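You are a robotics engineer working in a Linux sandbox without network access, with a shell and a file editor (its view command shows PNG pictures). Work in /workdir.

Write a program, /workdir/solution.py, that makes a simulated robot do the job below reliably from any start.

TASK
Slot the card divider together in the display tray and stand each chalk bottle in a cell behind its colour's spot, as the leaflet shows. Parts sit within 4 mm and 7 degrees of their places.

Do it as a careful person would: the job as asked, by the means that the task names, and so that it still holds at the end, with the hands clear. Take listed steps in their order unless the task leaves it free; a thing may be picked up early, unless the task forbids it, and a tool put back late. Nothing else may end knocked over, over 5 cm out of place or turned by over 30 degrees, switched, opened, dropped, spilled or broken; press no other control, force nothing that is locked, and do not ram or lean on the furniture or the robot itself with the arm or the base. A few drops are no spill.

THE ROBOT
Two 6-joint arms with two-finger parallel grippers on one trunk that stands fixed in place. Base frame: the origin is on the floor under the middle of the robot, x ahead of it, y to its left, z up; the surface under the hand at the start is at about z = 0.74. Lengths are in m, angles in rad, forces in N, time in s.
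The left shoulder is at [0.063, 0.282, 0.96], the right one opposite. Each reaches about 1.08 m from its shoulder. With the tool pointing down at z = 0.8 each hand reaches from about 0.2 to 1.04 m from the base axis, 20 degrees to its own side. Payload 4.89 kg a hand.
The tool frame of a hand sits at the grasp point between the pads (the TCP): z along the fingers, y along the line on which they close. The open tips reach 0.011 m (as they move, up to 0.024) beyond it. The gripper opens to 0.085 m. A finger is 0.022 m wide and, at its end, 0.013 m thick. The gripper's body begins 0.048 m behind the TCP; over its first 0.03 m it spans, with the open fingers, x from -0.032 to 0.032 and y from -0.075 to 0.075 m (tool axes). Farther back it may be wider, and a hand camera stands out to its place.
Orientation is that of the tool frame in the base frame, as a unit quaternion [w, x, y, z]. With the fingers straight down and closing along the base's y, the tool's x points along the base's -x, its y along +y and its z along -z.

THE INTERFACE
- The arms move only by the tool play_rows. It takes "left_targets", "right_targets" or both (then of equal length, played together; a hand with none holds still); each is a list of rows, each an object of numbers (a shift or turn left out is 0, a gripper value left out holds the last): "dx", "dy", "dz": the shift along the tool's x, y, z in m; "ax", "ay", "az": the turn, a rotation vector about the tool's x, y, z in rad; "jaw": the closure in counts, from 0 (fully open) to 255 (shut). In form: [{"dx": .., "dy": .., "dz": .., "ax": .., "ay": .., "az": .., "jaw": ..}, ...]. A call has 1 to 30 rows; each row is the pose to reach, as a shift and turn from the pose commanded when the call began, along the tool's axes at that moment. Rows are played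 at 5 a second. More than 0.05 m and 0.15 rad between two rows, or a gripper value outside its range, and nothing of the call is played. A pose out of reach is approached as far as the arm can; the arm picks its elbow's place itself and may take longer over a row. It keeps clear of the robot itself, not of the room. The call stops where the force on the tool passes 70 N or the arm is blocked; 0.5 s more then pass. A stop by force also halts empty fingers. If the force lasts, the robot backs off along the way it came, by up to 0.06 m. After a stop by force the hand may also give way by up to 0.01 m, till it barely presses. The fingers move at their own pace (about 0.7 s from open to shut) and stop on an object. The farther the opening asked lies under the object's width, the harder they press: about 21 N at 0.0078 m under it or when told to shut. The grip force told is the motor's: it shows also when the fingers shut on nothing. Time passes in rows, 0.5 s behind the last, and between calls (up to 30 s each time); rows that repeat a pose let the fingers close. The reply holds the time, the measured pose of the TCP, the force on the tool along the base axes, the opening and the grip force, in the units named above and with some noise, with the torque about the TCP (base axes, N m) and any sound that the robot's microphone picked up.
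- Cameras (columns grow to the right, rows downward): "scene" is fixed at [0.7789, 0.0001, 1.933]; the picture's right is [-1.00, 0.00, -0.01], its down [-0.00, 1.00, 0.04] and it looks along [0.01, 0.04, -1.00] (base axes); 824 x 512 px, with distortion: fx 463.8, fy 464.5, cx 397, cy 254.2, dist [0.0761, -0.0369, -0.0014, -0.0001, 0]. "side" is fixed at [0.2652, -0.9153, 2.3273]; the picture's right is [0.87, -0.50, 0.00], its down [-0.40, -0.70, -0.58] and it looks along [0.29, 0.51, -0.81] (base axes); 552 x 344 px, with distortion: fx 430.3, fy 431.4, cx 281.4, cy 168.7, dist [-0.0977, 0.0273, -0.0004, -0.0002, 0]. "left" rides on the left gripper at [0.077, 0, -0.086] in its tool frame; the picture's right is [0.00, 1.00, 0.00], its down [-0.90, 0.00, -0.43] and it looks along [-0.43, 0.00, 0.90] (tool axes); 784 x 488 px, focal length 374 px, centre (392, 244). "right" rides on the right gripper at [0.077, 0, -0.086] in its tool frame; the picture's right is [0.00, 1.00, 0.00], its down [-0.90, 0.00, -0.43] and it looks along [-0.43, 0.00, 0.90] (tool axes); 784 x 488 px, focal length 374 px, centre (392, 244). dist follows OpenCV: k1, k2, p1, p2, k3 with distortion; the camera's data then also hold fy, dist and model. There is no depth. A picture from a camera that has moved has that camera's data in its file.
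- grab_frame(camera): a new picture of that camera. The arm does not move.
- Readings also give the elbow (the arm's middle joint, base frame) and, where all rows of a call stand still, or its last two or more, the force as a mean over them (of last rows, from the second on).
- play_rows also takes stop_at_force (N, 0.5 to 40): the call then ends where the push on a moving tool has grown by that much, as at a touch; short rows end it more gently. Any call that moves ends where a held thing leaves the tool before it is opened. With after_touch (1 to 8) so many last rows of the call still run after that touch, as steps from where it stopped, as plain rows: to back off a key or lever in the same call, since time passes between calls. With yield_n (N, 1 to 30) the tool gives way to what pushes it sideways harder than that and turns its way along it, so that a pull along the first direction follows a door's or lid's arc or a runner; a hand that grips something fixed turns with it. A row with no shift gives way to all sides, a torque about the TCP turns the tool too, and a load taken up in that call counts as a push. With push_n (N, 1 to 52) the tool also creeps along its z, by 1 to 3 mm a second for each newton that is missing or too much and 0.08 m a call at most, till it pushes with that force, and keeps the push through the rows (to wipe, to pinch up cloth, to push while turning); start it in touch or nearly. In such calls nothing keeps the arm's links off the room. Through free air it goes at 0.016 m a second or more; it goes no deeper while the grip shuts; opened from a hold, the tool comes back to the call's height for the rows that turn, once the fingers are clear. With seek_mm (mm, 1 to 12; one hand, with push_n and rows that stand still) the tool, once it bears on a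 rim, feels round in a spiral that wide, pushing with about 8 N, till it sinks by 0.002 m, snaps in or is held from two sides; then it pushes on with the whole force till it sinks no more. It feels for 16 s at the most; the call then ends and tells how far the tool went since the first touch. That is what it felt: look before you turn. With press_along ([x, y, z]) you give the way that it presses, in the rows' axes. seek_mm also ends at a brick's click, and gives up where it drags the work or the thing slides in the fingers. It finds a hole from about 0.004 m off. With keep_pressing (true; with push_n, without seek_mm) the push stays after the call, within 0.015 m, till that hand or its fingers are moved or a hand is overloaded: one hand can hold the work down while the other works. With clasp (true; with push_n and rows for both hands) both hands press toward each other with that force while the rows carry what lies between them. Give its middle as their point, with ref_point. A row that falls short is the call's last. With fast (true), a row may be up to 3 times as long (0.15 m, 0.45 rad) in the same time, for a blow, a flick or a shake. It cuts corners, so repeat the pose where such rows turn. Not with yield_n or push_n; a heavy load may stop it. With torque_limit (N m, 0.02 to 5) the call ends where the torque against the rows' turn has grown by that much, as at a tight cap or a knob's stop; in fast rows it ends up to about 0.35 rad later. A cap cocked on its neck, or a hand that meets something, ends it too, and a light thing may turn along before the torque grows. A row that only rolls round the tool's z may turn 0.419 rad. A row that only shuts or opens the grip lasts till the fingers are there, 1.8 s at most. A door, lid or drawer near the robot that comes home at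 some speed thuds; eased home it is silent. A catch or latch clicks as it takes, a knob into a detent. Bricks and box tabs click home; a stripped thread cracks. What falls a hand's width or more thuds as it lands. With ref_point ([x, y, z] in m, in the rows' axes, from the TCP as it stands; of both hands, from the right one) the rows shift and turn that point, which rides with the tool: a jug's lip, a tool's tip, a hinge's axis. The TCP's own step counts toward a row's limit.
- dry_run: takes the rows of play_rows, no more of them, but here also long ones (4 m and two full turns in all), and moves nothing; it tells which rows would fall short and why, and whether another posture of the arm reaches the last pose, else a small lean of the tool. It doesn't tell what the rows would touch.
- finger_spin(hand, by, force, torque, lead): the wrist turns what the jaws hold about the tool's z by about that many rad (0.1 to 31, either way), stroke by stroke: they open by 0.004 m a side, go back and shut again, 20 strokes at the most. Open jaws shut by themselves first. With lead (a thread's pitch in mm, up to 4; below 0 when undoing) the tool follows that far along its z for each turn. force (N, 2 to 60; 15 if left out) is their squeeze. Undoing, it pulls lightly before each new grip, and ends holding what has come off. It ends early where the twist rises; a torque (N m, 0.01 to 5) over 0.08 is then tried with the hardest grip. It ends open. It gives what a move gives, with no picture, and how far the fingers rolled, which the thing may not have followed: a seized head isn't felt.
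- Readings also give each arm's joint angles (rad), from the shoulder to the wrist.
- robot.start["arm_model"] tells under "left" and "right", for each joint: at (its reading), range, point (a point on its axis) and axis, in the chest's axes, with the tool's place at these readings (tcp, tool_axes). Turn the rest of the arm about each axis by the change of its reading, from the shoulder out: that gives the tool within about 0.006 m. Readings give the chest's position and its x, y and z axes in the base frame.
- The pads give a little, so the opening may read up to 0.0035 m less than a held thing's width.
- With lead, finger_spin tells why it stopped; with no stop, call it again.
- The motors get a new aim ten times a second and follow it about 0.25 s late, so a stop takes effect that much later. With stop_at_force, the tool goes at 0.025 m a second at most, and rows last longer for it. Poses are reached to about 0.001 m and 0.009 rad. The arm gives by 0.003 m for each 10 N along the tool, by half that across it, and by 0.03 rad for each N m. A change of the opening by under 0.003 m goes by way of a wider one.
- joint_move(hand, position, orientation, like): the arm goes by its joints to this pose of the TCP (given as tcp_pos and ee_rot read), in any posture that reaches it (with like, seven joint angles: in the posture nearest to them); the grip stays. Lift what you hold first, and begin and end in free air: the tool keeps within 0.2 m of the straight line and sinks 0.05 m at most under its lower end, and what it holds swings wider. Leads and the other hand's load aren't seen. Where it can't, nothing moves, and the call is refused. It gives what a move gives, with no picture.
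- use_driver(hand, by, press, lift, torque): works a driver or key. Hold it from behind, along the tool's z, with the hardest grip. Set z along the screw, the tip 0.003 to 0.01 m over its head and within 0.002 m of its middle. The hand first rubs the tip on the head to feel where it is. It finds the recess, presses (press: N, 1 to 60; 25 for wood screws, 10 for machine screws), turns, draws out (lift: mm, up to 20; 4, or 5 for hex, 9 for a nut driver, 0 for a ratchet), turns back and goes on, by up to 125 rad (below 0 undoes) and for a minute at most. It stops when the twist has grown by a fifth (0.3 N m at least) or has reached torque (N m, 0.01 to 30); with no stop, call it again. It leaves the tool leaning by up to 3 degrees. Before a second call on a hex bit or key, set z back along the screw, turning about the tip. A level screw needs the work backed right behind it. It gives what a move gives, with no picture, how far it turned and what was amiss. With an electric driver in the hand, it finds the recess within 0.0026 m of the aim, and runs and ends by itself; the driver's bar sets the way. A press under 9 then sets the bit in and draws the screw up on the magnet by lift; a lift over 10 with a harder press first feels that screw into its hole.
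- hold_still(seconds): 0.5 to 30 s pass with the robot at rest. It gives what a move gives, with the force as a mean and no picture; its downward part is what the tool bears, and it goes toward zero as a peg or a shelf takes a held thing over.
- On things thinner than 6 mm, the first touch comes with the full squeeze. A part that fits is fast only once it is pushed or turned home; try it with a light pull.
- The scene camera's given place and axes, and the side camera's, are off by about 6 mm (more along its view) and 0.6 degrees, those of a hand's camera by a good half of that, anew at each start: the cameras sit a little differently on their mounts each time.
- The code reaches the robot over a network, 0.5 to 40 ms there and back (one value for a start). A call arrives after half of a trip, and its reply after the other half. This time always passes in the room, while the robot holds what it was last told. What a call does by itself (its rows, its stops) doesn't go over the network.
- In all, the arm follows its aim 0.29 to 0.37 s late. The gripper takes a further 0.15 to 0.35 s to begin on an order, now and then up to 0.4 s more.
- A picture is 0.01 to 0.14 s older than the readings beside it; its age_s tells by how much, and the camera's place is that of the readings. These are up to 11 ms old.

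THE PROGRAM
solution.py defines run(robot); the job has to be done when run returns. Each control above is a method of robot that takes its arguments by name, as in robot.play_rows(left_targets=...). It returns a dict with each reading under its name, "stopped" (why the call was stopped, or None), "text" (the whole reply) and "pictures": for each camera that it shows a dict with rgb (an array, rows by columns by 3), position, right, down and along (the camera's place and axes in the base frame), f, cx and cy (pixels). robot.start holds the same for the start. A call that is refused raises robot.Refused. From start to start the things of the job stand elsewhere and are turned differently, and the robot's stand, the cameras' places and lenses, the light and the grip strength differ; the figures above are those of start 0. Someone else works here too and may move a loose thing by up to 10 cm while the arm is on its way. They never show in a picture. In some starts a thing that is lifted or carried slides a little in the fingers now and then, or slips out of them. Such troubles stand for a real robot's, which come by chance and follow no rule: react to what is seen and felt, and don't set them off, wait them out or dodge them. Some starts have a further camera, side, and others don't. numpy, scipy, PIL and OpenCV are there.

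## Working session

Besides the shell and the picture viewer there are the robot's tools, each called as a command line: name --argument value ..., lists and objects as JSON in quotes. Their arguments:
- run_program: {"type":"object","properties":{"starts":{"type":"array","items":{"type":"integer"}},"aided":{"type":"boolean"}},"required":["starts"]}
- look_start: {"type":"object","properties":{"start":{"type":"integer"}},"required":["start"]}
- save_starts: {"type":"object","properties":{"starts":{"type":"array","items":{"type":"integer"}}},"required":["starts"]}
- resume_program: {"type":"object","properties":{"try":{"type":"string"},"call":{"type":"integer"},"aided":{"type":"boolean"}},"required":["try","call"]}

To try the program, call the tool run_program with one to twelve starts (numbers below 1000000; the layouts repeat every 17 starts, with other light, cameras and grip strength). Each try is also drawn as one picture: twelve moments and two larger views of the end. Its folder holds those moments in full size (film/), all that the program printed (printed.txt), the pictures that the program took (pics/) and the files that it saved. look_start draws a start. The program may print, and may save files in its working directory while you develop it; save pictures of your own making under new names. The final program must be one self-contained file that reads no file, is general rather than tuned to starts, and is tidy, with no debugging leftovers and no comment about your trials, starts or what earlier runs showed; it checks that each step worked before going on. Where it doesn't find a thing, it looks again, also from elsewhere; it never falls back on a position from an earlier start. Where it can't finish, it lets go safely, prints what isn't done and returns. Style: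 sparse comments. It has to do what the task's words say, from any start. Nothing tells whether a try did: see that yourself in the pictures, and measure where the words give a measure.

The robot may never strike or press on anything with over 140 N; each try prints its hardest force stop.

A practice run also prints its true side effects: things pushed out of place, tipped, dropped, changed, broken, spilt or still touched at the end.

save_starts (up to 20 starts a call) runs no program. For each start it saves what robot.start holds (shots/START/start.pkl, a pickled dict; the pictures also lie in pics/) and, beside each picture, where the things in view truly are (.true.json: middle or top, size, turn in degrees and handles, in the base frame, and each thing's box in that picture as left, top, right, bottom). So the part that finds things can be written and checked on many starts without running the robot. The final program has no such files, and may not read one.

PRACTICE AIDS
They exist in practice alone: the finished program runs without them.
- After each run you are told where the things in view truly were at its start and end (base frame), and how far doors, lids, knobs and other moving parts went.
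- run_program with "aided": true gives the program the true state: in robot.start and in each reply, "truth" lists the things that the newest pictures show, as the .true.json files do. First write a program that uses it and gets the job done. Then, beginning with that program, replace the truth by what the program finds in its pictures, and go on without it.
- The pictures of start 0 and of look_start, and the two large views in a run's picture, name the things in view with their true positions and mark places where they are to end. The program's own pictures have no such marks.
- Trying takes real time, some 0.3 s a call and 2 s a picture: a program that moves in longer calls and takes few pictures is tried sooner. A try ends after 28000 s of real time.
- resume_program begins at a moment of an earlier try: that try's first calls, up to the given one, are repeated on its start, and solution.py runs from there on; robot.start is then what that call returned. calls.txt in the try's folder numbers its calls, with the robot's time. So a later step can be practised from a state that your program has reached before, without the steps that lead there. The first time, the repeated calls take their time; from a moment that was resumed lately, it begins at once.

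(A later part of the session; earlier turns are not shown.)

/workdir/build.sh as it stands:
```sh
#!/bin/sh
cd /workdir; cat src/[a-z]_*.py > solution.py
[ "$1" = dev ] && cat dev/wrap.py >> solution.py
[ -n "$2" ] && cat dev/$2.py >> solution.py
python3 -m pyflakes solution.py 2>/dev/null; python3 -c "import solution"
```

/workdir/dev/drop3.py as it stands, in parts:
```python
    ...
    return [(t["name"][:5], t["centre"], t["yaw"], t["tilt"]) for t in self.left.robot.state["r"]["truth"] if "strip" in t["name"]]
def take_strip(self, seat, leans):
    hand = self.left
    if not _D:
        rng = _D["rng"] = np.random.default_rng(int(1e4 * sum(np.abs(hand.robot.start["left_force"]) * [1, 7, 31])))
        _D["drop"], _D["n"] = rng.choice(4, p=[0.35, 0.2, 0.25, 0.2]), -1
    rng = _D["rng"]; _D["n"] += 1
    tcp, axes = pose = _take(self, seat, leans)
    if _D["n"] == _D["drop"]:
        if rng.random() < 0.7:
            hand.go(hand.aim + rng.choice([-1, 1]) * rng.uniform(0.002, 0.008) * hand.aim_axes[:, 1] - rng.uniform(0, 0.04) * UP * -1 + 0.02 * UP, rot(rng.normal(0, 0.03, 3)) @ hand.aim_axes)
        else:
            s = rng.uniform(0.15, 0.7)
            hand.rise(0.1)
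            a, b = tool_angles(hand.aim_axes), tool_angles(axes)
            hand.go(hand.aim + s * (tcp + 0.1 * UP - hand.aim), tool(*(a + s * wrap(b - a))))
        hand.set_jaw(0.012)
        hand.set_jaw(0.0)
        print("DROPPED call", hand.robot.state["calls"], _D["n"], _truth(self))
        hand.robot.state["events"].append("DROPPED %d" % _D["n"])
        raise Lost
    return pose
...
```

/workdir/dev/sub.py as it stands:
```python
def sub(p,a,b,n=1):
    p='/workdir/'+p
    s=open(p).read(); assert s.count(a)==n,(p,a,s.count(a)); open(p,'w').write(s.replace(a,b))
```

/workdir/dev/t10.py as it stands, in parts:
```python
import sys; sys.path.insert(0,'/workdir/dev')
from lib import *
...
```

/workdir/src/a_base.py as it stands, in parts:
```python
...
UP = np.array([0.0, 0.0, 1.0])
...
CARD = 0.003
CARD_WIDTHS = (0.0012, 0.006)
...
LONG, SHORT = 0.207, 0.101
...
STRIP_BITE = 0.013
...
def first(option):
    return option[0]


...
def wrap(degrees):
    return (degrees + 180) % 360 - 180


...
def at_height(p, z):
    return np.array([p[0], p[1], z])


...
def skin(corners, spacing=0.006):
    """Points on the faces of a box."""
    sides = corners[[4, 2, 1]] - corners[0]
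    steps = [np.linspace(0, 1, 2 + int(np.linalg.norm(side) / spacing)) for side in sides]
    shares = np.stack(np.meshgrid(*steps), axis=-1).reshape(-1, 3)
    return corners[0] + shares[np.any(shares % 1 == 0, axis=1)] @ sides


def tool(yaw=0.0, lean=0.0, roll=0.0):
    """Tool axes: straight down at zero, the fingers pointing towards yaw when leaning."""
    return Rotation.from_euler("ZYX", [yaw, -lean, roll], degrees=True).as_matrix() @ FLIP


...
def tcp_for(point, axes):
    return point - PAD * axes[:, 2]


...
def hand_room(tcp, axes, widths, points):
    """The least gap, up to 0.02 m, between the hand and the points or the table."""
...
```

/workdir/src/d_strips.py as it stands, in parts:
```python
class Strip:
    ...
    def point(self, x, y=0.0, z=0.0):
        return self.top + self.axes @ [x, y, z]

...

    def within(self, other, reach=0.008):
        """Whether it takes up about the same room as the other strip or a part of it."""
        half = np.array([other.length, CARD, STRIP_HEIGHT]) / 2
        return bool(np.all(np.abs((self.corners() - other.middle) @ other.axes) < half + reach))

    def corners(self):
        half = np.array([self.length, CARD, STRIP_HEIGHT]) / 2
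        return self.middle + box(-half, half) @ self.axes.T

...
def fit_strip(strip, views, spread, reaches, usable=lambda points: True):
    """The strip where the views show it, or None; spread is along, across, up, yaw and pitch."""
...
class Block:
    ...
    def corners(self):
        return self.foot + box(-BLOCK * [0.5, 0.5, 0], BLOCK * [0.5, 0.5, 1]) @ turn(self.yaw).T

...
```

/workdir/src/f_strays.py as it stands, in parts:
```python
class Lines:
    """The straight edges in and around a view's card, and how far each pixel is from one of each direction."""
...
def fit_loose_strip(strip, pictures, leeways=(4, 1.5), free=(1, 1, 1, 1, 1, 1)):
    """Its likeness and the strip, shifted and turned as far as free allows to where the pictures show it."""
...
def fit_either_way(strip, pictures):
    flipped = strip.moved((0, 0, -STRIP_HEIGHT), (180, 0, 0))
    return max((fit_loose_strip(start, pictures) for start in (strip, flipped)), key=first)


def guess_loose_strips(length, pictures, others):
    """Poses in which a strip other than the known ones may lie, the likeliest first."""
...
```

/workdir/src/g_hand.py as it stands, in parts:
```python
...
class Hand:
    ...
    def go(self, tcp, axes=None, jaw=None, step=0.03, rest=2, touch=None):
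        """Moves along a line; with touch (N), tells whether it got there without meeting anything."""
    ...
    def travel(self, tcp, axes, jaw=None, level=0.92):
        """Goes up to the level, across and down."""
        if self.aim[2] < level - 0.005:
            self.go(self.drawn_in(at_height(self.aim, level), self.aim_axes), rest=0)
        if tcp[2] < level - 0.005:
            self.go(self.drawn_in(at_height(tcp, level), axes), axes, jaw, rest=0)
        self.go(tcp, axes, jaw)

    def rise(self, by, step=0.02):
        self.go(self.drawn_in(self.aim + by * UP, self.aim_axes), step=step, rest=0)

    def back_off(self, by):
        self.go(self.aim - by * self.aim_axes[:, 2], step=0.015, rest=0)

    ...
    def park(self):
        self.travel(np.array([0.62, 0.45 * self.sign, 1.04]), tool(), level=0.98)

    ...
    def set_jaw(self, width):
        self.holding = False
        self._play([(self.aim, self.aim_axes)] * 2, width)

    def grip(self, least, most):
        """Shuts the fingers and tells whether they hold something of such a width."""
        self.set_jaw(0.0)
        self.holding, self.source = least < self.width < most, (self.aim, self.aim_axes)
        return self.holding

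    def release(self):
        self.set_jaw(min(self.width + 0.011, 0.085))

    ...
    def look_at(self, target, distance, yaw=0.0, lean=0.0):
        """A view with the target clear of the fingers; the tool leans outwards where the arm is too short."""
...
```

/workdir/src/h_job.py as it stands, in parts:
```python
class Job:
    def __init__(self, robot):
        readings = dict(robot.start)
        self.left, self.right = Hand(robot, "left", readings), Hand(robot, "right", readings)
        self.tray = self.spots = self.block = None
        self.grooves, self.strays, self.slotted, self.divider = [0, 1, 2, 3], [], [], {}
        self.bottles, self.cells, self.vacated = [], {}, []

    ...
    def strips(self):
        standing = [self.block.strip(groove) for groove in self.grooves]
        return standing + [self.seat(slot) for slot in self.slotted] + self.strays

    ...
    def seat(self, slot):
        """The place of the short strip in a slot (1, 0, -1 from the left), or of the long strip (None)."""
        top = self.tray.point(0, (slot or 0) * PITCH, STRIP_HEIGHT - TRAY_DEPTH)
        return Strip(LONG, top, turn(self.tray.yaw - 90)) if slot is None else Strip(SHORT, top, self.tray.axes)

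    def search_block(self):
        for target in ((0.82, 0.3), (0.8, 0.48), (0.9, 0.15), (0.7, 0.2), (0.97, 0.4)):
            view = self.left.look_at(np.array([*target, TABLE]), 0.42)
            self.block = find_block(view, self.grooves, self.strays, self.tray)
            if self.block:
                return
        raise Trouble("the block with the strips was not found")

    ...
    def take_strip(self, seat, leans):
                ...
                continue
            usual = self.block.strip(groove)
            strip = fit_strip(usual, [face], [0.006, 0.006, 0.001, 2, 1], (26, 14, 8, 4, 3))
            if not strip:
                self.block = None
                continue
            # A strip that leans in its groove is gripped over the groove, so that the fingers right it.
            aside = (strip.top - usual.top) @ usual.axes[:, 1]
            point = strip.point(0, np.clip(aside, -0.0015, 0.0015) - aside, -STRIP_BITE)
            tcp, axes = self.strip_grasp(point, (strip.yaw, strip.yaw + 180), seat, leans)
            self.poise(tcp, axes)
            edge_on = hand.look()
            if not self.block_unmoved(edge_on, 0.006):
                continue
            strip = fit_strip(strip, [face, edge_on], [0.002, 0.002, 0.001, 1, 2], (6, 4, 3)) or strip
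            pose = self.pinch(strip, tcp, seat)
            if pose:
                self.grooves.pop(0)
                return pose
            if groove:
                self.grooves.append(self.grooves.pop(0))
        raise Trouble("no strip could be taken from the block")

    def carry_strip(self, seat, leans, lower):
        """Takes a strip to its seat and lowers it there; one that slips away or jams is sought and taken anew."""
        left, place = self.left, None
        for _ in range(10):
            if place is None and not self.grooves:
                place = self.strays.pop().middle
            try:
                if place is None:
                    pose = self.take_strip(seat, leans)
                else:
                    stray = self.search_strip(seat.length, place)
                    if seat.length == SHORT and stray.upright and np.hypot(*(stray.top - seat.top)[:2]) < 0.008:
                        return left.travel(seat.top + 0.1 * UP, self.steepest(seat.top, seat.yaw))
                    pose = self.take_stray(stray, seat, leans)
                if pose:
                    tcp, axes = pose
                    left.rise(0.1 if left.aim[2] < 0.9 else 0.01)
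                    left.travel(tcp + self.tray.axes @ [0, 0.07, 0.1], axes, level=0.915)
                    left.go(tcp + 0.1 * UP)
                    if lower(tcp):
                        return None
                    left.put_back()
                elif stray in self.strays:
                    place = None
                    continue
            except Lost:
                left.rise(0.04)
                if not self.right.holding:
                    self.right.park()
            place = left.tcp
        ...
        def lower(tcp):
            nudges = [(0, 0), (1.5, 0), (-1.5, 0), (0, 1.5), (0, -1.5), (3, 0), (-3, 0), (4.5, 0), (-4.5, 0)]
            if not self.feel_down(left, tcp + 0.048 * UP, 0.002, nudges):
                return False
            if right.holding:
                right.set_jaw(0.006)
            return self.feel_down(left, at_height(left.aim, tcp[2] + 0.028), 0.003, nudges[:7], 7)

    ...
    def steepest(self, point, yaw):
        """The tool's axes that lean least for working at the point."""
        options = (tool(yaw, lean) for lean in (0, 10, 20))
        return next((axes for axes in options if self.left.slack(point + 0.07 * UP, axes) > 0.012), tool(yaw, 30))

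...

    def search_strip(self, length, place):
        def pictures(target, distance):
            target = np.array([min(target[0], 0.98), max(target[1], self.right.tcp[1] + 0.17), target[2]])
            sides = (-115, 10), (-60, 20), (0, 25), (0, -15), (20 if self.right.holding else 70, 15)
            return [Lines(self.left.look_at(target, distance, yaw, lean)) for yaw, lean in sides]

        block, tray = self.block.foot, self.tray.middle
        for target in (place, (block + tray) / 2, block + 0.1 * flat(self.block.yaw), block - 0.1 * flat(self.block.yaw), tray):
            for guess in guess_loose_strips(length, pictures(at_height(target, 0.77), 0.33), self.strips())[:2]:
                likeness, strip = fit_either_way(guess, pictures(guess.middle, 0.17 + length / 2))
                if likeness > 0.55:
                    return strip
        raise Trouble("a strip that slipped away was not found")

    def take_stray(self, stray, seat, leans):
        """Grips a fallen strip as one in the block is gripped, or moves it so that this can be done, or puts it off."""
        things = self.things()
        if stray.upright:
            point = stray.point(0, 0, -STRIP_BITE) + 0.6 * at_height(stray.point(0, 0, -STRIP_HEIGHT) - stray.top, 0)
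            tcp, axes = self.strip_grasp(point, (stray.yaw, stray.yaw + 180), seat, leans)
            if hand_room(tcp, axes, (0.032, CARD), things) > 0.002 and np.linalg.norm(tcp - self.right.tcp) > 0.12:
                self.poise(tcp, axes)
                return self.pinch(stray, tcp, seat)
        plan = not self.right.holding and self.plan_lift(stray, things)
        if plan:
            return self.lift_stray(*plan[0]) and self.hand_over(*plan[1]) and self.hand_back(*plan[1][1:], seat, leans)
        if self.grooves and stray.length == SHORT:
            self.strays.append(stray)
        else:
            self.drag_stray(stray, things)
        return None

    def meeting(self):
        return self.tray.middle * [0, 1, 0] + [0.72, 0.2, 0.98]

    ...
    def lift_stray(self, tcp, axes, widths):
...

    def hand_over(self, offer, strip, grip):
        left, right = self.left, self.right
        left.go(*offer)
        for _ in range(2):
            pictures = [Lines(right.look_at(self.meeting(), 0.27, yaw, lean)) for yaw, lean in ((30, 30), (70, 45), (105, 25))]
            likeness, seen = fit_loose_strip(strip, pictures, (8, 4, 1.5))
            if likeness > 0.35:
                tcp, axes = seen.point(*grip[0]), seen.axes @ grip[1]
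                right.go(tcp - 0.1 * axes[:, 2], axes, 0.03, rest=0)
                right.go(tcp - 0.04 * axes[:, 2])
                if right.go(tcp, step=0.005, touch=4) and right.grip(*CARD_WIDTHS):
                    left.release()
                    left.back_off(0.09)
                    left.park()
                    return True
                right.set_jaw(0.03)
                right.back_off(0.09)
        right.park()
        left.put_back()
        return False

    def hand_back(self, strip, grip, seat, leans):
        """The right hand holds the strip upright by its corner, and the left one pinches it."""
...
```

View /workdir/v/a.png

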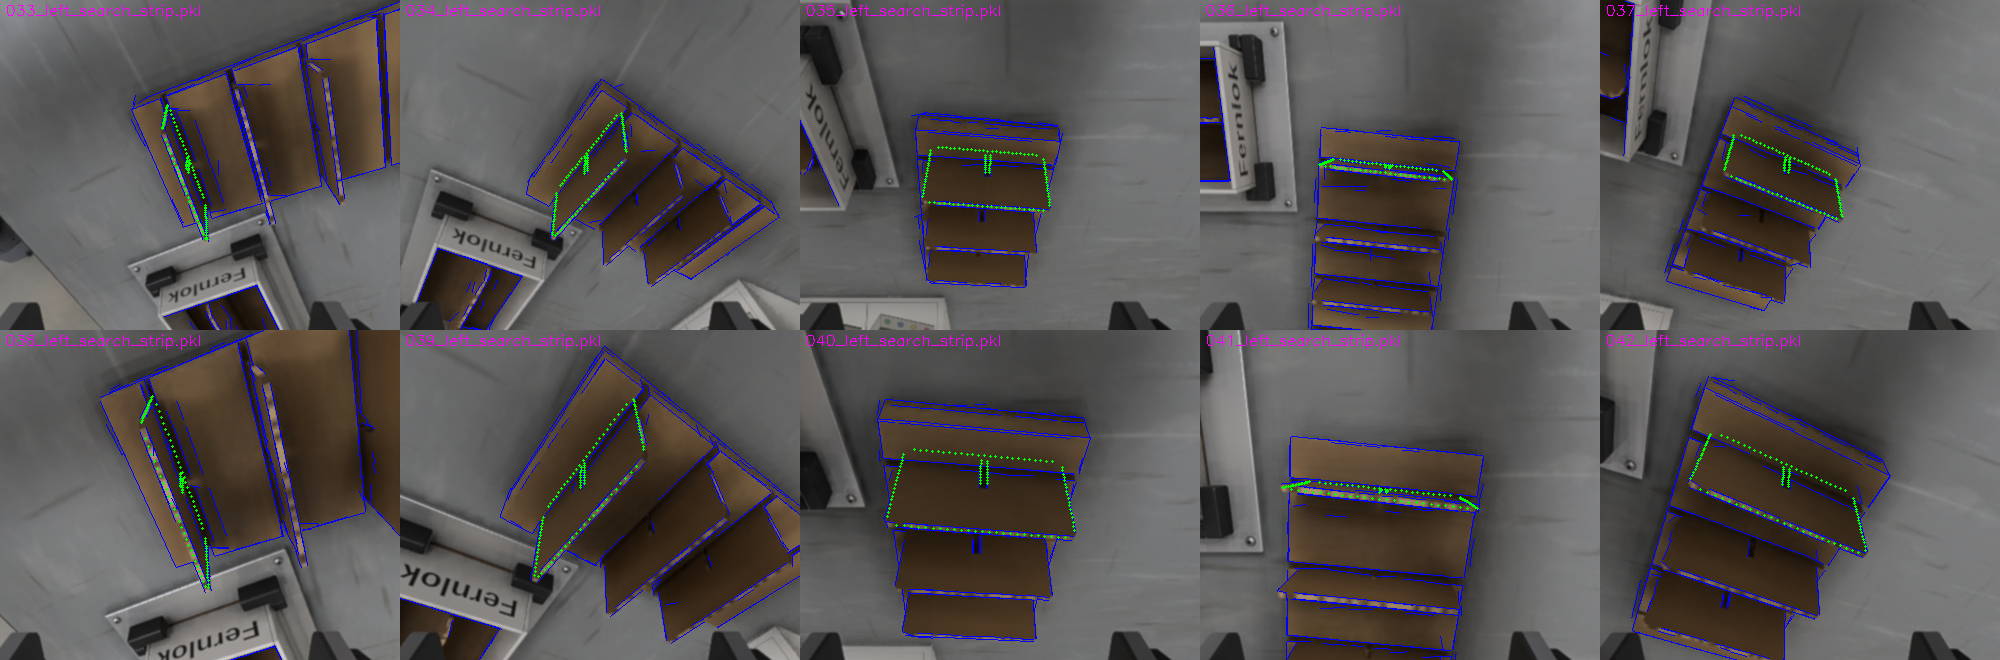

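```bash
cd /workdir && python3 - <<'EOF'
import sys; sys.path.insert(0,'/workdir/dev')
from sub import sub
sub('src/d_strips.py','''    def within(self, other, reach=0.008):''','''    def within(self, other, reach=(0.02, 0.008, 0.02)):''')
sub('src/h_job.py','''        self.tray = self.spots = self.block = None
''','''        self.tray = self.spots = self.block = self.emptied = None
''')
sub('src/h_job.py','''    def take_strip(self, seat, leans):
        """Grips the next strip in the block."""
        hand = self.left
        for _ in range(6):
            groove = self.grooves[0]
            if not self.block:
                self.search_block()
''','''    def choices(self, strays):
        """The grooves whose strips can be pinched beside these fallen ones, each with the depth; deepest first."""
        points = np.concatenate([np.zeros((0, 3))] + [skin(stray.corners(), 0.004) for stray in strays])
        axes = tool(self.block.yaw - 90)
        return [(groove, bite) for bite in (STRIP_BITE, 0.006, 0.001, -0.003) for groove in self.grooves
                if hand_room(tcp_for(self.block.strip(groove).point(0, 0, -bite), axes), axes, (0.032, CARD), points) > 0.001]

    def take_strip(self, seat, leans):
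        """Grips the next strip in the block."""
        hand = self.left
        for _ in range(6):
            if not self.block:
                self.search_block()
            if not self.choices(self.strays):
                break
            groove, bite = self.choices(self.strays)[0]
''')
sub('src/h_job.py','''np.clip(aside, -0.0015, 0.0015) - aside, -STRIP_BITE)''','''np.clip(aside, -0.0015, 0.0015) - aside, -bite)''')
sub('src/h_job.py','''            if pose:
                self.grooves.pop(0)
                return pose
            if groove:
                self.grooves.append(self.grooves.pop(0))
''','''            if pose:
                self.grooves.remove(groove)
                self.emptied = strip
                return pose
            if groove:
                self.grooves.sort(key=lambda other: other == groove)
''')
sub('src/h_job.py','''            if place is None and not self.grooves:
                place = self.strays.pop().middle
''','''            if place is None and self.strays and not self.choices(self.strays):
                place = self.strays.pop().middle
''')
sub('src/h_job.py','''                    stray = self.search_strip(seat.length, place)
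                    if seat.length == SHORT and stray.upright and np.hypot(*(stray.top - seat.top)[:2]) < 0.008:
                        return left.travel(seat.top + 0.1 * UP, self.steepest(seat.top, seat.yaw))
''','''                    stray = self.search_strip(seat, place)
                    if seat.length == SHORT and stray.within(seat):
                        left.travel(seat.top + 0.1 * UP, self.steepest(seat.top, seat.yaw))
                        return
''')
sub('src/h_job.py','''                    if lower(tcp):
                        return None
''','''                    if lower(tcp):
                        return
''')
sub('src/h_job.py','''    def search_strip(self, length, place):
        def pictures(target, distance):''','''    def search_strip(self, seat, place):
        """The strip that was lost at the place: back in its groove, in its seat, or anywhere around."""
        for usual in (self.emptied, seat):
            if usual.length == seat.length and np.hypot(*(place - usual.top)[:2]) < 0.05:
                yaw = wrap(2 * (usual.yaw - 90)) / 2 if usual is self.emptied else -30 * (seat.length == SHORT)
                views = [self.left.look_at(usual.top, 0.19, yaw, lean) for lean in (0, 25)]
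                strip = fit_strip(usual, views, [0.004, 0.004, 0.002, 2, 1], (16, 8, 4, 3))
                if strip and abs(strip.top[2] - usual.top[2]) < 0.004 and strip.within(usual):
                    return strip

        def pictures(target, distance):''')
sub('src/h_job.py','''guess_loose_strips(length, pictures(at_height(target, 0.77), 0.33), self.strips())[:2]:
                likeness, strip = fit_either_way(guess, pictures(guess.middle, 0.17 + length / 2))
                if likeness > 0.55:''','''guess_loose_strips(seat.length, pictures(at_height(target, 0.77), 0.33), self.strips())[:2]:
                likeness, strip = fit_either_way(guess, pictures(guess.middle, 0.17 + seat.length / 2))
                if likeness > 0.55:''')
sub('src/h_job.py','''            return self.lift_stray(*plan[0]) and self.hand_over(*plan[1]) and self.hand_back(*plan[1][1:], seat, leans)
        if self.grooves and stray.length == SHORT:''','''            (tcp, axes, widths), (offer, strip, grip) = plan
            if self.lift_stray(tcp, axes, widths):
                deeper = (self.left.source[0] - tcp) @ axes[:, 2]
                self.left.go(offer[0] + deeper * offer[1][:, 2], offer[1])
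                return self.hand_over(strip, grip) and self.hand_back(strip, grip, seat, leans)
        elif stray.length == SHORT and self.choices(self.strays + [stray]):''')
sub('src/h_job.py','''    def hand_over(self, offer, strip, grip):
        left, right = self.left, self.right
        left.go(*offer)
        for _ in range(2):
            pictures = [Lines(right.look_at(self.meeting(), 0.27, yaw, lean)) for yaw, lean in ((30, 30), (70, 45), (105, 25))]
            likeness, seen = fit_loose_strip(strip, pictures, (8, 4, 1.5))
            if likeness > 0.35:
                tcp, axes = seen.point(*grip[0]), seen.axes @ grip[1]
                right.go(tcp - 0.1 * axes[:, 2], axes, 0.03, rest=0)
                right.go(tcp - 0.04 * axes[:, 2])
                if right.go(tcp, step=0.005, touch=4) and right.grip(*CARD_WIDTHS):
                    left.release()
                    left.back_off(0.09)
                    left.park()
                    return True
                right.set_jaw(0.03)
                right.back_off(0.09)
        right.park()
''','''    def hand_over(self, strip, grip):
        """The right hand takes the offered strip by a corner."""
        left, right = self.left, self.right
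        pictures = [Lines(right.look_at(self.meeting(), 0.27, yaw, lean)) for yaw, lean in ((30, 30), (70, 45), (105, 25))]
        likeness, seen = fit_loose_strip(strip, pictures, (8, 4, 1.5))
        for guess in (seen, strip) if likeness > 0.4 else (strip, seen):
            tcp, axes = guess.point(*grip[0]), guess.axes @ grip[1]
            right.go(tcp - 0.1 * axes[:, 2], axes, 0.03, rest=0)
            right.go(tcp - 0.04 * axes[:, 2])
            if right.go(tcp, step=0.005, touch=4) and right.grip(*CARD_WIDTHS):
                left.release()
                left.back_off(0.09)
                left.park()
                return True
            right.set_jaw(0.03)
            right.back_off(0.09)
        right.park()
''')
sub('dev/drop3.py','''        hand.set_jaw(0.0)
''','''        hand.set_jaw(0.012)
''')
sub('dev/drop3.py','''- rng.uniform(0, 0.04) * UP * -1 + 0.02 * UP''','''+ rng.uniform(0.02, 0.08) * UP''')
sub('dev/drop3.py','''rng.uniform(0.002, 0.008)''','''rng.uniform(0.004, 0.012)''')
sub('dev/drop3.py','''rng.normal(0, 0.03, 3)''','''rng.normal(0, 0.06, 3)''')
sub('dev/drop3.py','''            hand.go(hand.aim + rng.choice''','''            hand.rise(0.018)
            hand.go(hand.aim + rng.choice''')
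EOF
./build.sh dev drop3
```

```text
(no output)
```

run_program --starts '[5,6,7,8,9,10,11,12]' --aided true

```text
start 5: the program ran to its end; ended at 458 s after 198 calls; force stops 0; side effects: none; picture: runs/022_start5/film.png
truly, at the start (base frame, m): long divider strip middle [0.937, 0.11, 0.783], turned -97.0 degrees; short divider strip middle [0.774, 0.131, 0.783], turned -97.0 degrees; short divider strip middle [0.828, 0.124, 0.783], turned -97.0 degrees; short divider strip middle [0.883, 0.117, 0.783], turned -97.0 degrees; red chalk bottle middle [0.801, -0.5, 0.795], turned 147.0 degrees; red chalk bottle middle [0.634, -0.527, 0.795], turned 25.0 degrees; yellow chalk bottle middle [0.621, -0.295, 0.795], turned -64.0 degrees; yellow chalk bottle middle [0.908, -0.302, 0.795], turned -72.0 degrees; blue chalk bottle middle [0.718, -0.301, 0.795], turned 44.0 degrees; blue chalk bottle middle [0.805, -0.402, 0.795], turned 77.0 degrees; green chalk bottle middle [0.821, -0.299, 0.795], turned -143.0 degrees; green chalk bottle middle [0.666, -0.387, 0.795], turned -29.0 degrees; display tray middle [0.74, -0.1, 0.775], turned -90.0 degrees; grooved block middle [0.856, 0.12, 0.752], turned -97.0 degrees
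truly, at the end (base frame, m): long divider strip middle [0.739, -0.101, 0.785], turned -90.0 degrees; short divider strip middle [0.739, -0.047, 0.785], turned 0.0 degrees; short divider strip middle [0.739, -0.101, 0.785], turned 0.0 degrees; short divider strip middle [0.739, -0.153, 0.785], turned 0.0 degrees; red chalk bottle middle [0.801, -0.5, 0.795], turned 147.0 degrees; red chalk bottle middle [0.634, -0.527, 0.795], turned 25.0 degrees; yellow chalk bottle middle [0.621, -0.295, 0.795], turned -64.0 degrees; yellow chalk bottle middle [0.908, -0.302, 0.795], turned -72.0 degrees; blue chalk bottle middle [0.718, -0.301, 0.795], turned 44.0 degrees; blue chalk bottle middle [0.805, -0.402, 0.795], turned 77.0 degrees; green chalk bottle middle [0.821, -0.299, 0.795], turned -143.0 degrees; green chalk bottle middle [0.666, -0.387, 0.795], turned -29.0 degrees
DROPPED 0
search plan lift over back
The divider is built and all bottles stand in their cells.

start 6: the program ran to its end; ended at 488 s after 208 calls; force stops 0; side effects: none; picture: runs/022_start6/film.png
truly, at the start (base frame, m): long divider strip middle [0.917, 0.31, 0.783], turned -107.0 degrees; short divider strip middle [0.76, 0.359, 0.783], turned -107.0 degrees; short divider strip middle [0.812, 0.343, 0.783], turned -107.0 degrees; short divider strip middle [0.865, 0.326, 0.783], turned -107.0 degrees; red chalk bottle middle [0.8, -0.398, 0.795], turned 134.0 degrees; red chalk bottle middle [0.68, -0.439, 0.795], turned 35.0 degrees; yellow chalk bottle middle [0.646, -0.224, 0.795], turned -104.0 degrees; yellow chalk bottle middle [0.846, -0.319, 0.795], turned -121.0 degrees; blue chalk bottle middle [0.747, -0.201, 0.795], turned 65.0 degrees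; blue chalk bottle middle [0.736, -0.289, 0.795], turned 98.0 degrees; green chalk bottle middle [0.862, -0.211, 0.795], turned 169.0 degrees; green chalk bottle middle [0.652, -0.359, 0.795], turned -21.0 degrees; grooved block middle [0.838, 0.335, 0.752], turned -107.0 degrees; display tray middle [0.74, 0.0, 0.775], turned -90.0 degrees
truly, at the end (base frame, m): long divider strip middle [0.74, -0.002, 0.785], turned -90.0 degrees; short divider strip middle [0.739, 0.052, 0.785], turned 0.0 degrees; short divider strip middle [0.74, -0.002, 0.785], turned 0.0 degrees; short divider strip middle [0.739, -0.054, 0.785], turned 0.0 degrees; red chalk bottle middle [0.8, -0.398, 0.795], turned 134.0 degrees; red chalk bottle middle [0.68, -0.439, 0.795], turned 35.0 degrees; yellow chalk bottle middle [0.646, -0.224, 0.795], turned -104.0 degrees; yellow chalk bottle middle [0.846, -0.319, 0.795], turned -121.0 degrees; blue chalk bottle middle [0.747, -0.201, 0.795], turned 65.0 degrees; blue chalk bottle middle [0.736, -0.289, 0.795], turned 98.0 degrees; green chalk bottle middle [0.862, -0.211, 0.795], turned 169.0 degrees; green chalk bottle middle [0.652, -0.359, 0.795], turned -21.0 degrees; grooved block middle [0.839, 0.335, 0.752], turned -107.0 degrees
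DROPPED 0
search plan lift over back
The divider is built and all bottles stand in their cells.

start 7: the program ran to its end; ended at 504 s after 208 calls; force stops 0; side effects: none; picture: runs/022_start7/film.png
truly, at the start (base frame, m): long divider strip middle [0.9, 0.141, 0.783], turned -108.0 degrees; short divider strip middle [0.743, 0.191, 0.783], turned -108.0 degrees; short divider strip middle [0.795, 0.174, 0.783], turned -108.0 degrees; short divider strip middle [0.848, 0.157, 0.783], turned -108.0 degrees; red chalk bottle middle [0.844, -0.527, 0.795], turned 142.0 degrees; red chalk bottle middle [0.662, -0.485, 0.795], turned 9.0 degrees; yellow chalk bottle middle [0.643, -0.335, 0.795], turned -95.0 degrees; yellow chalk bottle middle [0.843, -0.4, 0.795], turned -55.0 degrees; blue chalk bottle middle [0.735, -0.319, 0.795], turned 34.0 degrees; blue chalk bottle middle [0.741, -0.4, 0.795], turned 82.0 degrees; green chalk bottle middle [0.909, -0.286, 0.795], turned 41.0 degrees; green chalk bottle middle [0.66, -0.41, 0.795], turned -43.0 degrees; grooved block middle [0.822, 0.166, 0.752], turned -108.0 degrees; display tray middle [0.74, -0.1, 0.775], turned -90.0 degrees
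truly, at the end (base frame, m): long divider strip middle [0.74, -0.099, 0.785], turned -90.0 degrees; short divider strip middle [0.74, -0.046, 0.785], turned 0.0 degrees; short divider strip middle [0.74, -0.098, 0.785], turned 0.0 degrees; short divider strip middle [0.74, -0.152, 0.785], turned 0.0 degrees; red chalk bottle middle [0.844, -0.527, 0.795], turned 142.0 degrees; red chalk bottle middle [0.662, -0.485, 0.795], turned 9.0 degrees; yellow chalk bottle middle [0.643, -0.335, 0.795], turned -95.0 degrees; yellow chalk bottle middle [0.843, -0.4, 0.795], turned -55.0 degrees; blue chalk bottle middle [0.735, -0.319, 0.795], turned 34.0 degrees; blue chalk bottle middle [0.741, -0.4, 0.795], turned 82.0 degrees; green chalk bottle middle [0.909, -0.286, 0.795], turned 41.0 degrees; green chalk bottle middle [0.66, -0.41, 0.795], turned -43.0 degrees
DROPPED 2
search plan lift over back
The divider is built and all bottles stand in their cells.

start 8: the program ran to its end; ended at 404 s after 177 calls; force stops 0; side effects: none; picture: runs/022_start8/film.png
truly, at the start (base frame, m): long divider strip middle [0.919, 0.151, 0.783], turned -79.0 degrees; short divider strip middle [0.757, 0.12, 0.783], turned -79.0 degrees; short divider strip middle [0.811, 0.13, 0.783], turned -79.0 degrees; short divider strip middle [0.865, 0.141, 0.783], turned -79.0 degrees; red chalk bottle middle [0.886, -0.536, 0.795], turned 128.0 degrees; red chalk bottle middle [0.756, -0.512, 0.795], turned 19.0 degrees; yellow chalk bottle middle [0.717, -0.308, 0.795], turned -107.0 degrees; yellow chalk bottle middle [1.064, -0.362, 0.795], turned -81.0 degrees; blue chalk bottle middle [0.812, -0.33, 0.795], turned -79.0 degrees; blue chalk bottle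 middle [0.889, -0.444, 0.795], turned 69.0 degrees; green chalk bottle middle [0.971, -0.318, 0.795], turned -163.0 degrees; green chalk bottle middle [0.775, -0.41, 0.795], turned -69.0 degrees; grooved block middle [0.838, 0.135, 0.752], turned -79.0 degrees; display tray middle [0.84, -0.1, 0.775], turned -90.0 degrees
truly, at the end (base frame, m): long divider strip middle [0.84, -0.099, 0.785], turned -90.0 degrees; short divider strip middle [0.84, -0.046, 0.785], turned 0.0 degrees; short divider strip middle [0.84, -0.099, 0.785], turned 0.0 degrees; short divider strip middle [0.84, -0.152, 0.785], turned 0.0 degrees; red chalk bottle middle [0.886, -0.536, 0.795], turned 128.0 degrees; red chalk bottle middle [0.756, -0.512, 0.795], turned 19.0 degrees; yellow chalk bottle middle [0.717, -0.308, 0.795], turned -107.0 degrees; yellow chalk bottle middle [1.064, -0.362, 0.795], turned -81.0 degrees; blue chalk bottle middle [0.812, -0.33, 0.795], turned -79.0 degrees; blue chalk bottle middle [0.889, -0.444, 0.795], turned 69.0 degrees; green chalk bottle middle [0.971, -0.318, 0.795], turned -163.0 degrees; green chalk bottle middle [0.775, -0.41, 0.795], turned -69.0 degrees
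DROPPED 3
search
The divider is built and all bottles stand in their cells.

start 9: the program ran to its end; ended at 793 s after 362 calls; force stops 0; side effects: none; picture: runs/022_start9/film.png
truly, at the start (base frame, m): long divider strip middle [0.995, 0.373, 0.783], turned -110.0 degrees; short divider strip middle [0.84, 0.428, 0.783], turned -110.0 degrees; short divider strip middle [0.892, 0.409, 0.783], turned -110.0 degrees; short divider strip middle [0.943, 0.391, 0.783], turned -110.0 degrees; red chalk bottle middle [0.883, -0.351, 0.795], turned -11.0 degrees; red chalk bottle middle [0.721, -0.35, 0.795], turned 21.0 degrees; yellow chalk bottle middle [0.759, -0.128, 0.795], turned -105.0 degrees; yellow chalk bottle middle [0.964, -0.28, 0.795], turned -116.0 degrees; blue chalk bottle middle [0.838, -0.15, 0.795], turned 37.0 degrees; blue chalk bottle middle [0.856, -0.26, 0.795], turned 111.0 degrees; green chalk bottle middle [0.988, -0.117, 0.795], turned -146.0 degrees; green chalk bottle middle [0.746, -0.267, 0.795], turned -78.0 degrees; display tray middle [0.84, 0.05, 0.775], turned -90.0 degrees
truly, at the end (base frame, m): long divider strip middle [0.84, 0.049, 0.785], turned 90.0 degrees; short divider strip middle [0.84, 0.103, 0.785], turned 0.0 degrees; short divider strip middle [0.874, 0.41, 0.765], turned -111.0 degrees; short divider strip middle [0.952, 0.389, 0.783], turned -111.0 degrees; red chalk bottle middle [0.883, -0.351, 0.795], turned -11.0 degrees; red chalk bottle middle [0.721, -0.35, 0.795], turned 21.0 degrees; yellow chalk bottle middle [0.759, -0.128, 0.795], turned -105.0 degrees; yellow chalk bottle middle [0.964, -0.28, 0.795], turned -116.0 degrees; blue chalk bottle middle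 [0.838, -0.15, 0.795], turned 37.0 degrees; blue chalk bottle middle [0.856, -0.26, 0.795], turned 111.0 degrees; green chalk bottle middle [0.988, -0.117, 0.795], turned -146.0 degrees; green chalk bottle middle [0.746, -0.267, 0.795], turned -78.0 degrees; grooved block middle [0.924, 0.399, 0.752], turned -111.0 degrees
DROPPED 2

Not finished: a strip that slipped away was not found. Still to place: 2 of the 4 strips and 8 of the 8 bottles.

start 10: the program ran to its end; ended at 869 s after 376 calls; force stops 0; side effects: none; picture: runs/022_start10/film.png
truly, at the start (base frame, m): long divider strip middle [0.89, 0.293, 0.783], turned -91.0 degrees; short divider strip middle [0.725, 0.295, 0.783], turned -91.0 degrees; short divider strip middle [0.78, 0.295, 0.783], turned -91.0 degrees; short divider strip middle [0.835, 0.294, 0.783], turned -91.0 degrees; red chalk bottle middle [0.891, -0.355, 0.795], turned 132.0 degrees; red chalk bottle middle [0.724, -0.396, 0.795], turned -17.0 degrees; yellow chalk bottle middle [0.697, -0.172, 0.795], turned -94.0 degrees; yellow chalk bottle middle [0.936, -0.266, 0.795], turned -61.0 degrees; blue chalk bottle middle [0.811, -0.144, 0.795], turned 59.0 degrees; blue chalk bottle middle [0.79, -0.295, 0.795], turned 126.0 degrees; green chalk bottle middle [0.924, -0.168, 0.795], turned -22.0 degrees; green chalk bottle middle [0.678, -0.274, 0.795], turned -59.0 degrees; display tray middle [0.79, 0.05, 0.775], turned -90.0 degrees
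truly, at the end (base frame, m): long divider strip middle [0.788, 0.05, 0.785], turned -90.0 degrees; short divider strip middle [0.788, 0.103, 0.785], turned 0.0 degrees; short divider strip middle [0.788, -0.004, 0.785], turned 180.0 degrees; short divider strip middle [0.789, 0.05, 0.785], turned 0.0 degrees; red chalk bottle middle [0.891, -0.355, 0.795], turned 132.0 degrees; red chalk bottle middle [0.724, -0.396, 0.795], turned -17.0 degrees; yellow chalk bottle middle [0.697, -0.172, 0.795], turned -94.0 degrees; yellow chalk bottle middle [0.936, -0.266, 0.795], turned -61.0 degrees; blue chalk bottle middle [0.811, -0.144, 0.795], turned 59.0 degrees; blue chalk bottle middle [0.79, -0.295, 0.795], turned 126.0 degrees; green chalk bottle middle [0.924, -0.168, 0.795], turned -22.0 degrees; green chalk bottle middle [0.678, -0.274, 0.795], turned -59.0 degrees; grooved block middle [0.808, 0.294, 0.752], turned -91.0 degrees
DROPPED 2
LOST 448.7 call 201 set_short_strip/carry_strip/take_stray [0.7972 0.2925 0.9993]
search plan! search plan lift search plan lift! search plan lift! search plan lift over back
The divider is built and all bottles stand in their cells.

start 11: the program ran to its end; ended at 594 s after 255 calls; force stops 0; side effects: none; picture: runs/022_start11/film.png
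truly, at the start (base frame, m): long divider strip middle [0.959, 0.239, 0.783], turned -65.0 degrees; short divider strip middle [0.81, 0.17, 0.783], turned -65.0 degrees; short divider strip middle [0.859, 0.193, 0.783], turned -65.0 degrees; short divider strip middle [0.909, 0.216, 0.783], turned -65.0 degrees; red chalk bottle middle [0.878, -0.489, 0.795], turned 140.0 degrees; red chalk bottle middle [0.789, -0.539, 0.795], turned 6.0 degrees; yellow chalk bottle middle [0.676, -0.282, 0.795], turned -118.0 degrees; yellow chalk bottle middle [0.867, -0.411, 0.795], turned 75.0 degrees; blue chalk bottle middle [0.766, -0.315, 0.795], turned 32.0 degrees; blue chalk bottle middle [0.786, -0.443, 0.795], turned 105.0 degrees; green chalk bottle middle [0.948, -0.328, 0.795], turned -166.0 degrees; green chalk bottle middle [0.703, -0.409, 0.795], turned -37.0 degrees; display tray middle [0.79, -0.1, 0.775], turned -90.0 degrees; grooved block middle [0.884, 0.204, 0.752], turned -65.0 degrees
truly, at the end (base frame, m): long divider strip middle [0.789, -0.101, 0.785], turned -90.0 degrees; short divider strip middle [0.79, -0.048, 0.785], turned 0.0 degrees; short divider strip middle [0.789, -0.101, 0.785], turned 0.0 degrees; short divider strip middle [0.79, -0.154, 0.785], turned 180.0 degrees; red chalk bottle middle [0.878, -0.489, 0.795], turned 140.0 degrees; red chalk bottle middle [0.789, -0.539, 0.795], turned 6.0 degrees; yellow chalk bottle middle [0.676, -0.282, 0.795], turned -118.0 degrees; yellow chalk bottle middle [0.867, -0.411, 0.795], turned 75.0 degrees; blue chalk bottle middle [0.766, -0.315, 0.795], turned 32.0 degrees; blue chalk bottle middle [0.786, -0.443, 0.795], turned 105.0 degrees; green chalk bottle middle [0.948, -0.328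, 0.795], turned -166.0 degrees; green chalk bottle middle [0.703, -0.409, 0.795], turned -37.0 degrees
DROPPED 3
search plan lift! search plan lift over back
The divider is built and all bottles stand in their cells.

start 12: the program ran to its end; ended at 1195 s after 487 calls; force stops 0; side effects: none; picture: runs/022_start12/film.png
truly, at the start (base frame, m): long divider strip middle [0.97, 0.273, 0.783], turned -56.0 degrees; short divider strip middle [0.833, 0.182, 0.783], turned -56.0 degrees; short divider strip middle [0.878, 0.212, 0.783], turned -56.0 degrees; short divider strip middle [0.924, 0.243, 0.783], turned -56.0 degrees; red chalk bottle middle [0.856, -0.47, 0.795], turned 142.0 degrees; red chalk bottle middle [0.775, -0.458, 0.795], turned 14.0 degrees; yellow chalk bottle middle [0.679, -0.226, 0.795], turned -107.0 degrees; yellow chalk bottle middle [0.918, -0.35, 0.795], turned -140.0 degrees; blue chalk bottle middle [0.769, -0.267, 0.795], turned 36.0 degrees; blue chalk bottle middle [0.828, -0.361, 0.795], turned 59.0 degrees; green chalk bottle middle [0.957, -0.272, 0.795], turned 158.0 degrees; green chalk bottle middle [0.706, -0.393, 0.795], turned 79.0 degrees; display tray middle [0.79, -0.05, 0.775], turned -90.0 degrees
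truly, at the end (base frame, m): long divider strip middle [0.79, -0.049, 0.785], turned -90.0 degrees; short divider strip middle [0.781, 0.111, 0.757], turned -8.0 degrees; short divider strip middle [0.79, 0.004, 0.785], turned 0.0 degrees; short divider strip middle [0.878, 0.079, 0.761], turned -36.0 degrees; red chalk bottle middle [0.856, -0.47, 0.795], turned 142.0 degrees; red chalk bottle middle [0.775, -0.458, 0.795], turned 14.0 degrees; yellow chalk bottle middle [0.679, -0.226, 0.795], turned -107.0 degrees; yellow chalk bottle middle [0.918, -0.35, 0.795], turned -140.0 degrees; blue chalk bottle middle [0.769, -0.267, 0.795], turned 36.0 degrees; blue chalk bottle middle [0.828, -0.361, 0.795], turned 59.0 degrees; green chalk bottle middle [0.957, -0.272, 0.795], turned 158.0 degrees; green chalk bottle middle [0.706, -0.393, 0.795], turned 79.0 degrees
LOST 159.5 call 65 set_short_strip/carry_strip [0.7903 0.074  0.9203]
DROPPED 3
search search plan lift! search plan lift! search plan lift! search plan! drag search plan! drag search plan! drag search plan! drag search plan! drag search plan! drag
Not finished: a strip could not be brought to its place. Still to place: 2 of the 4 strips and 8 of the 8 bottles.
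```

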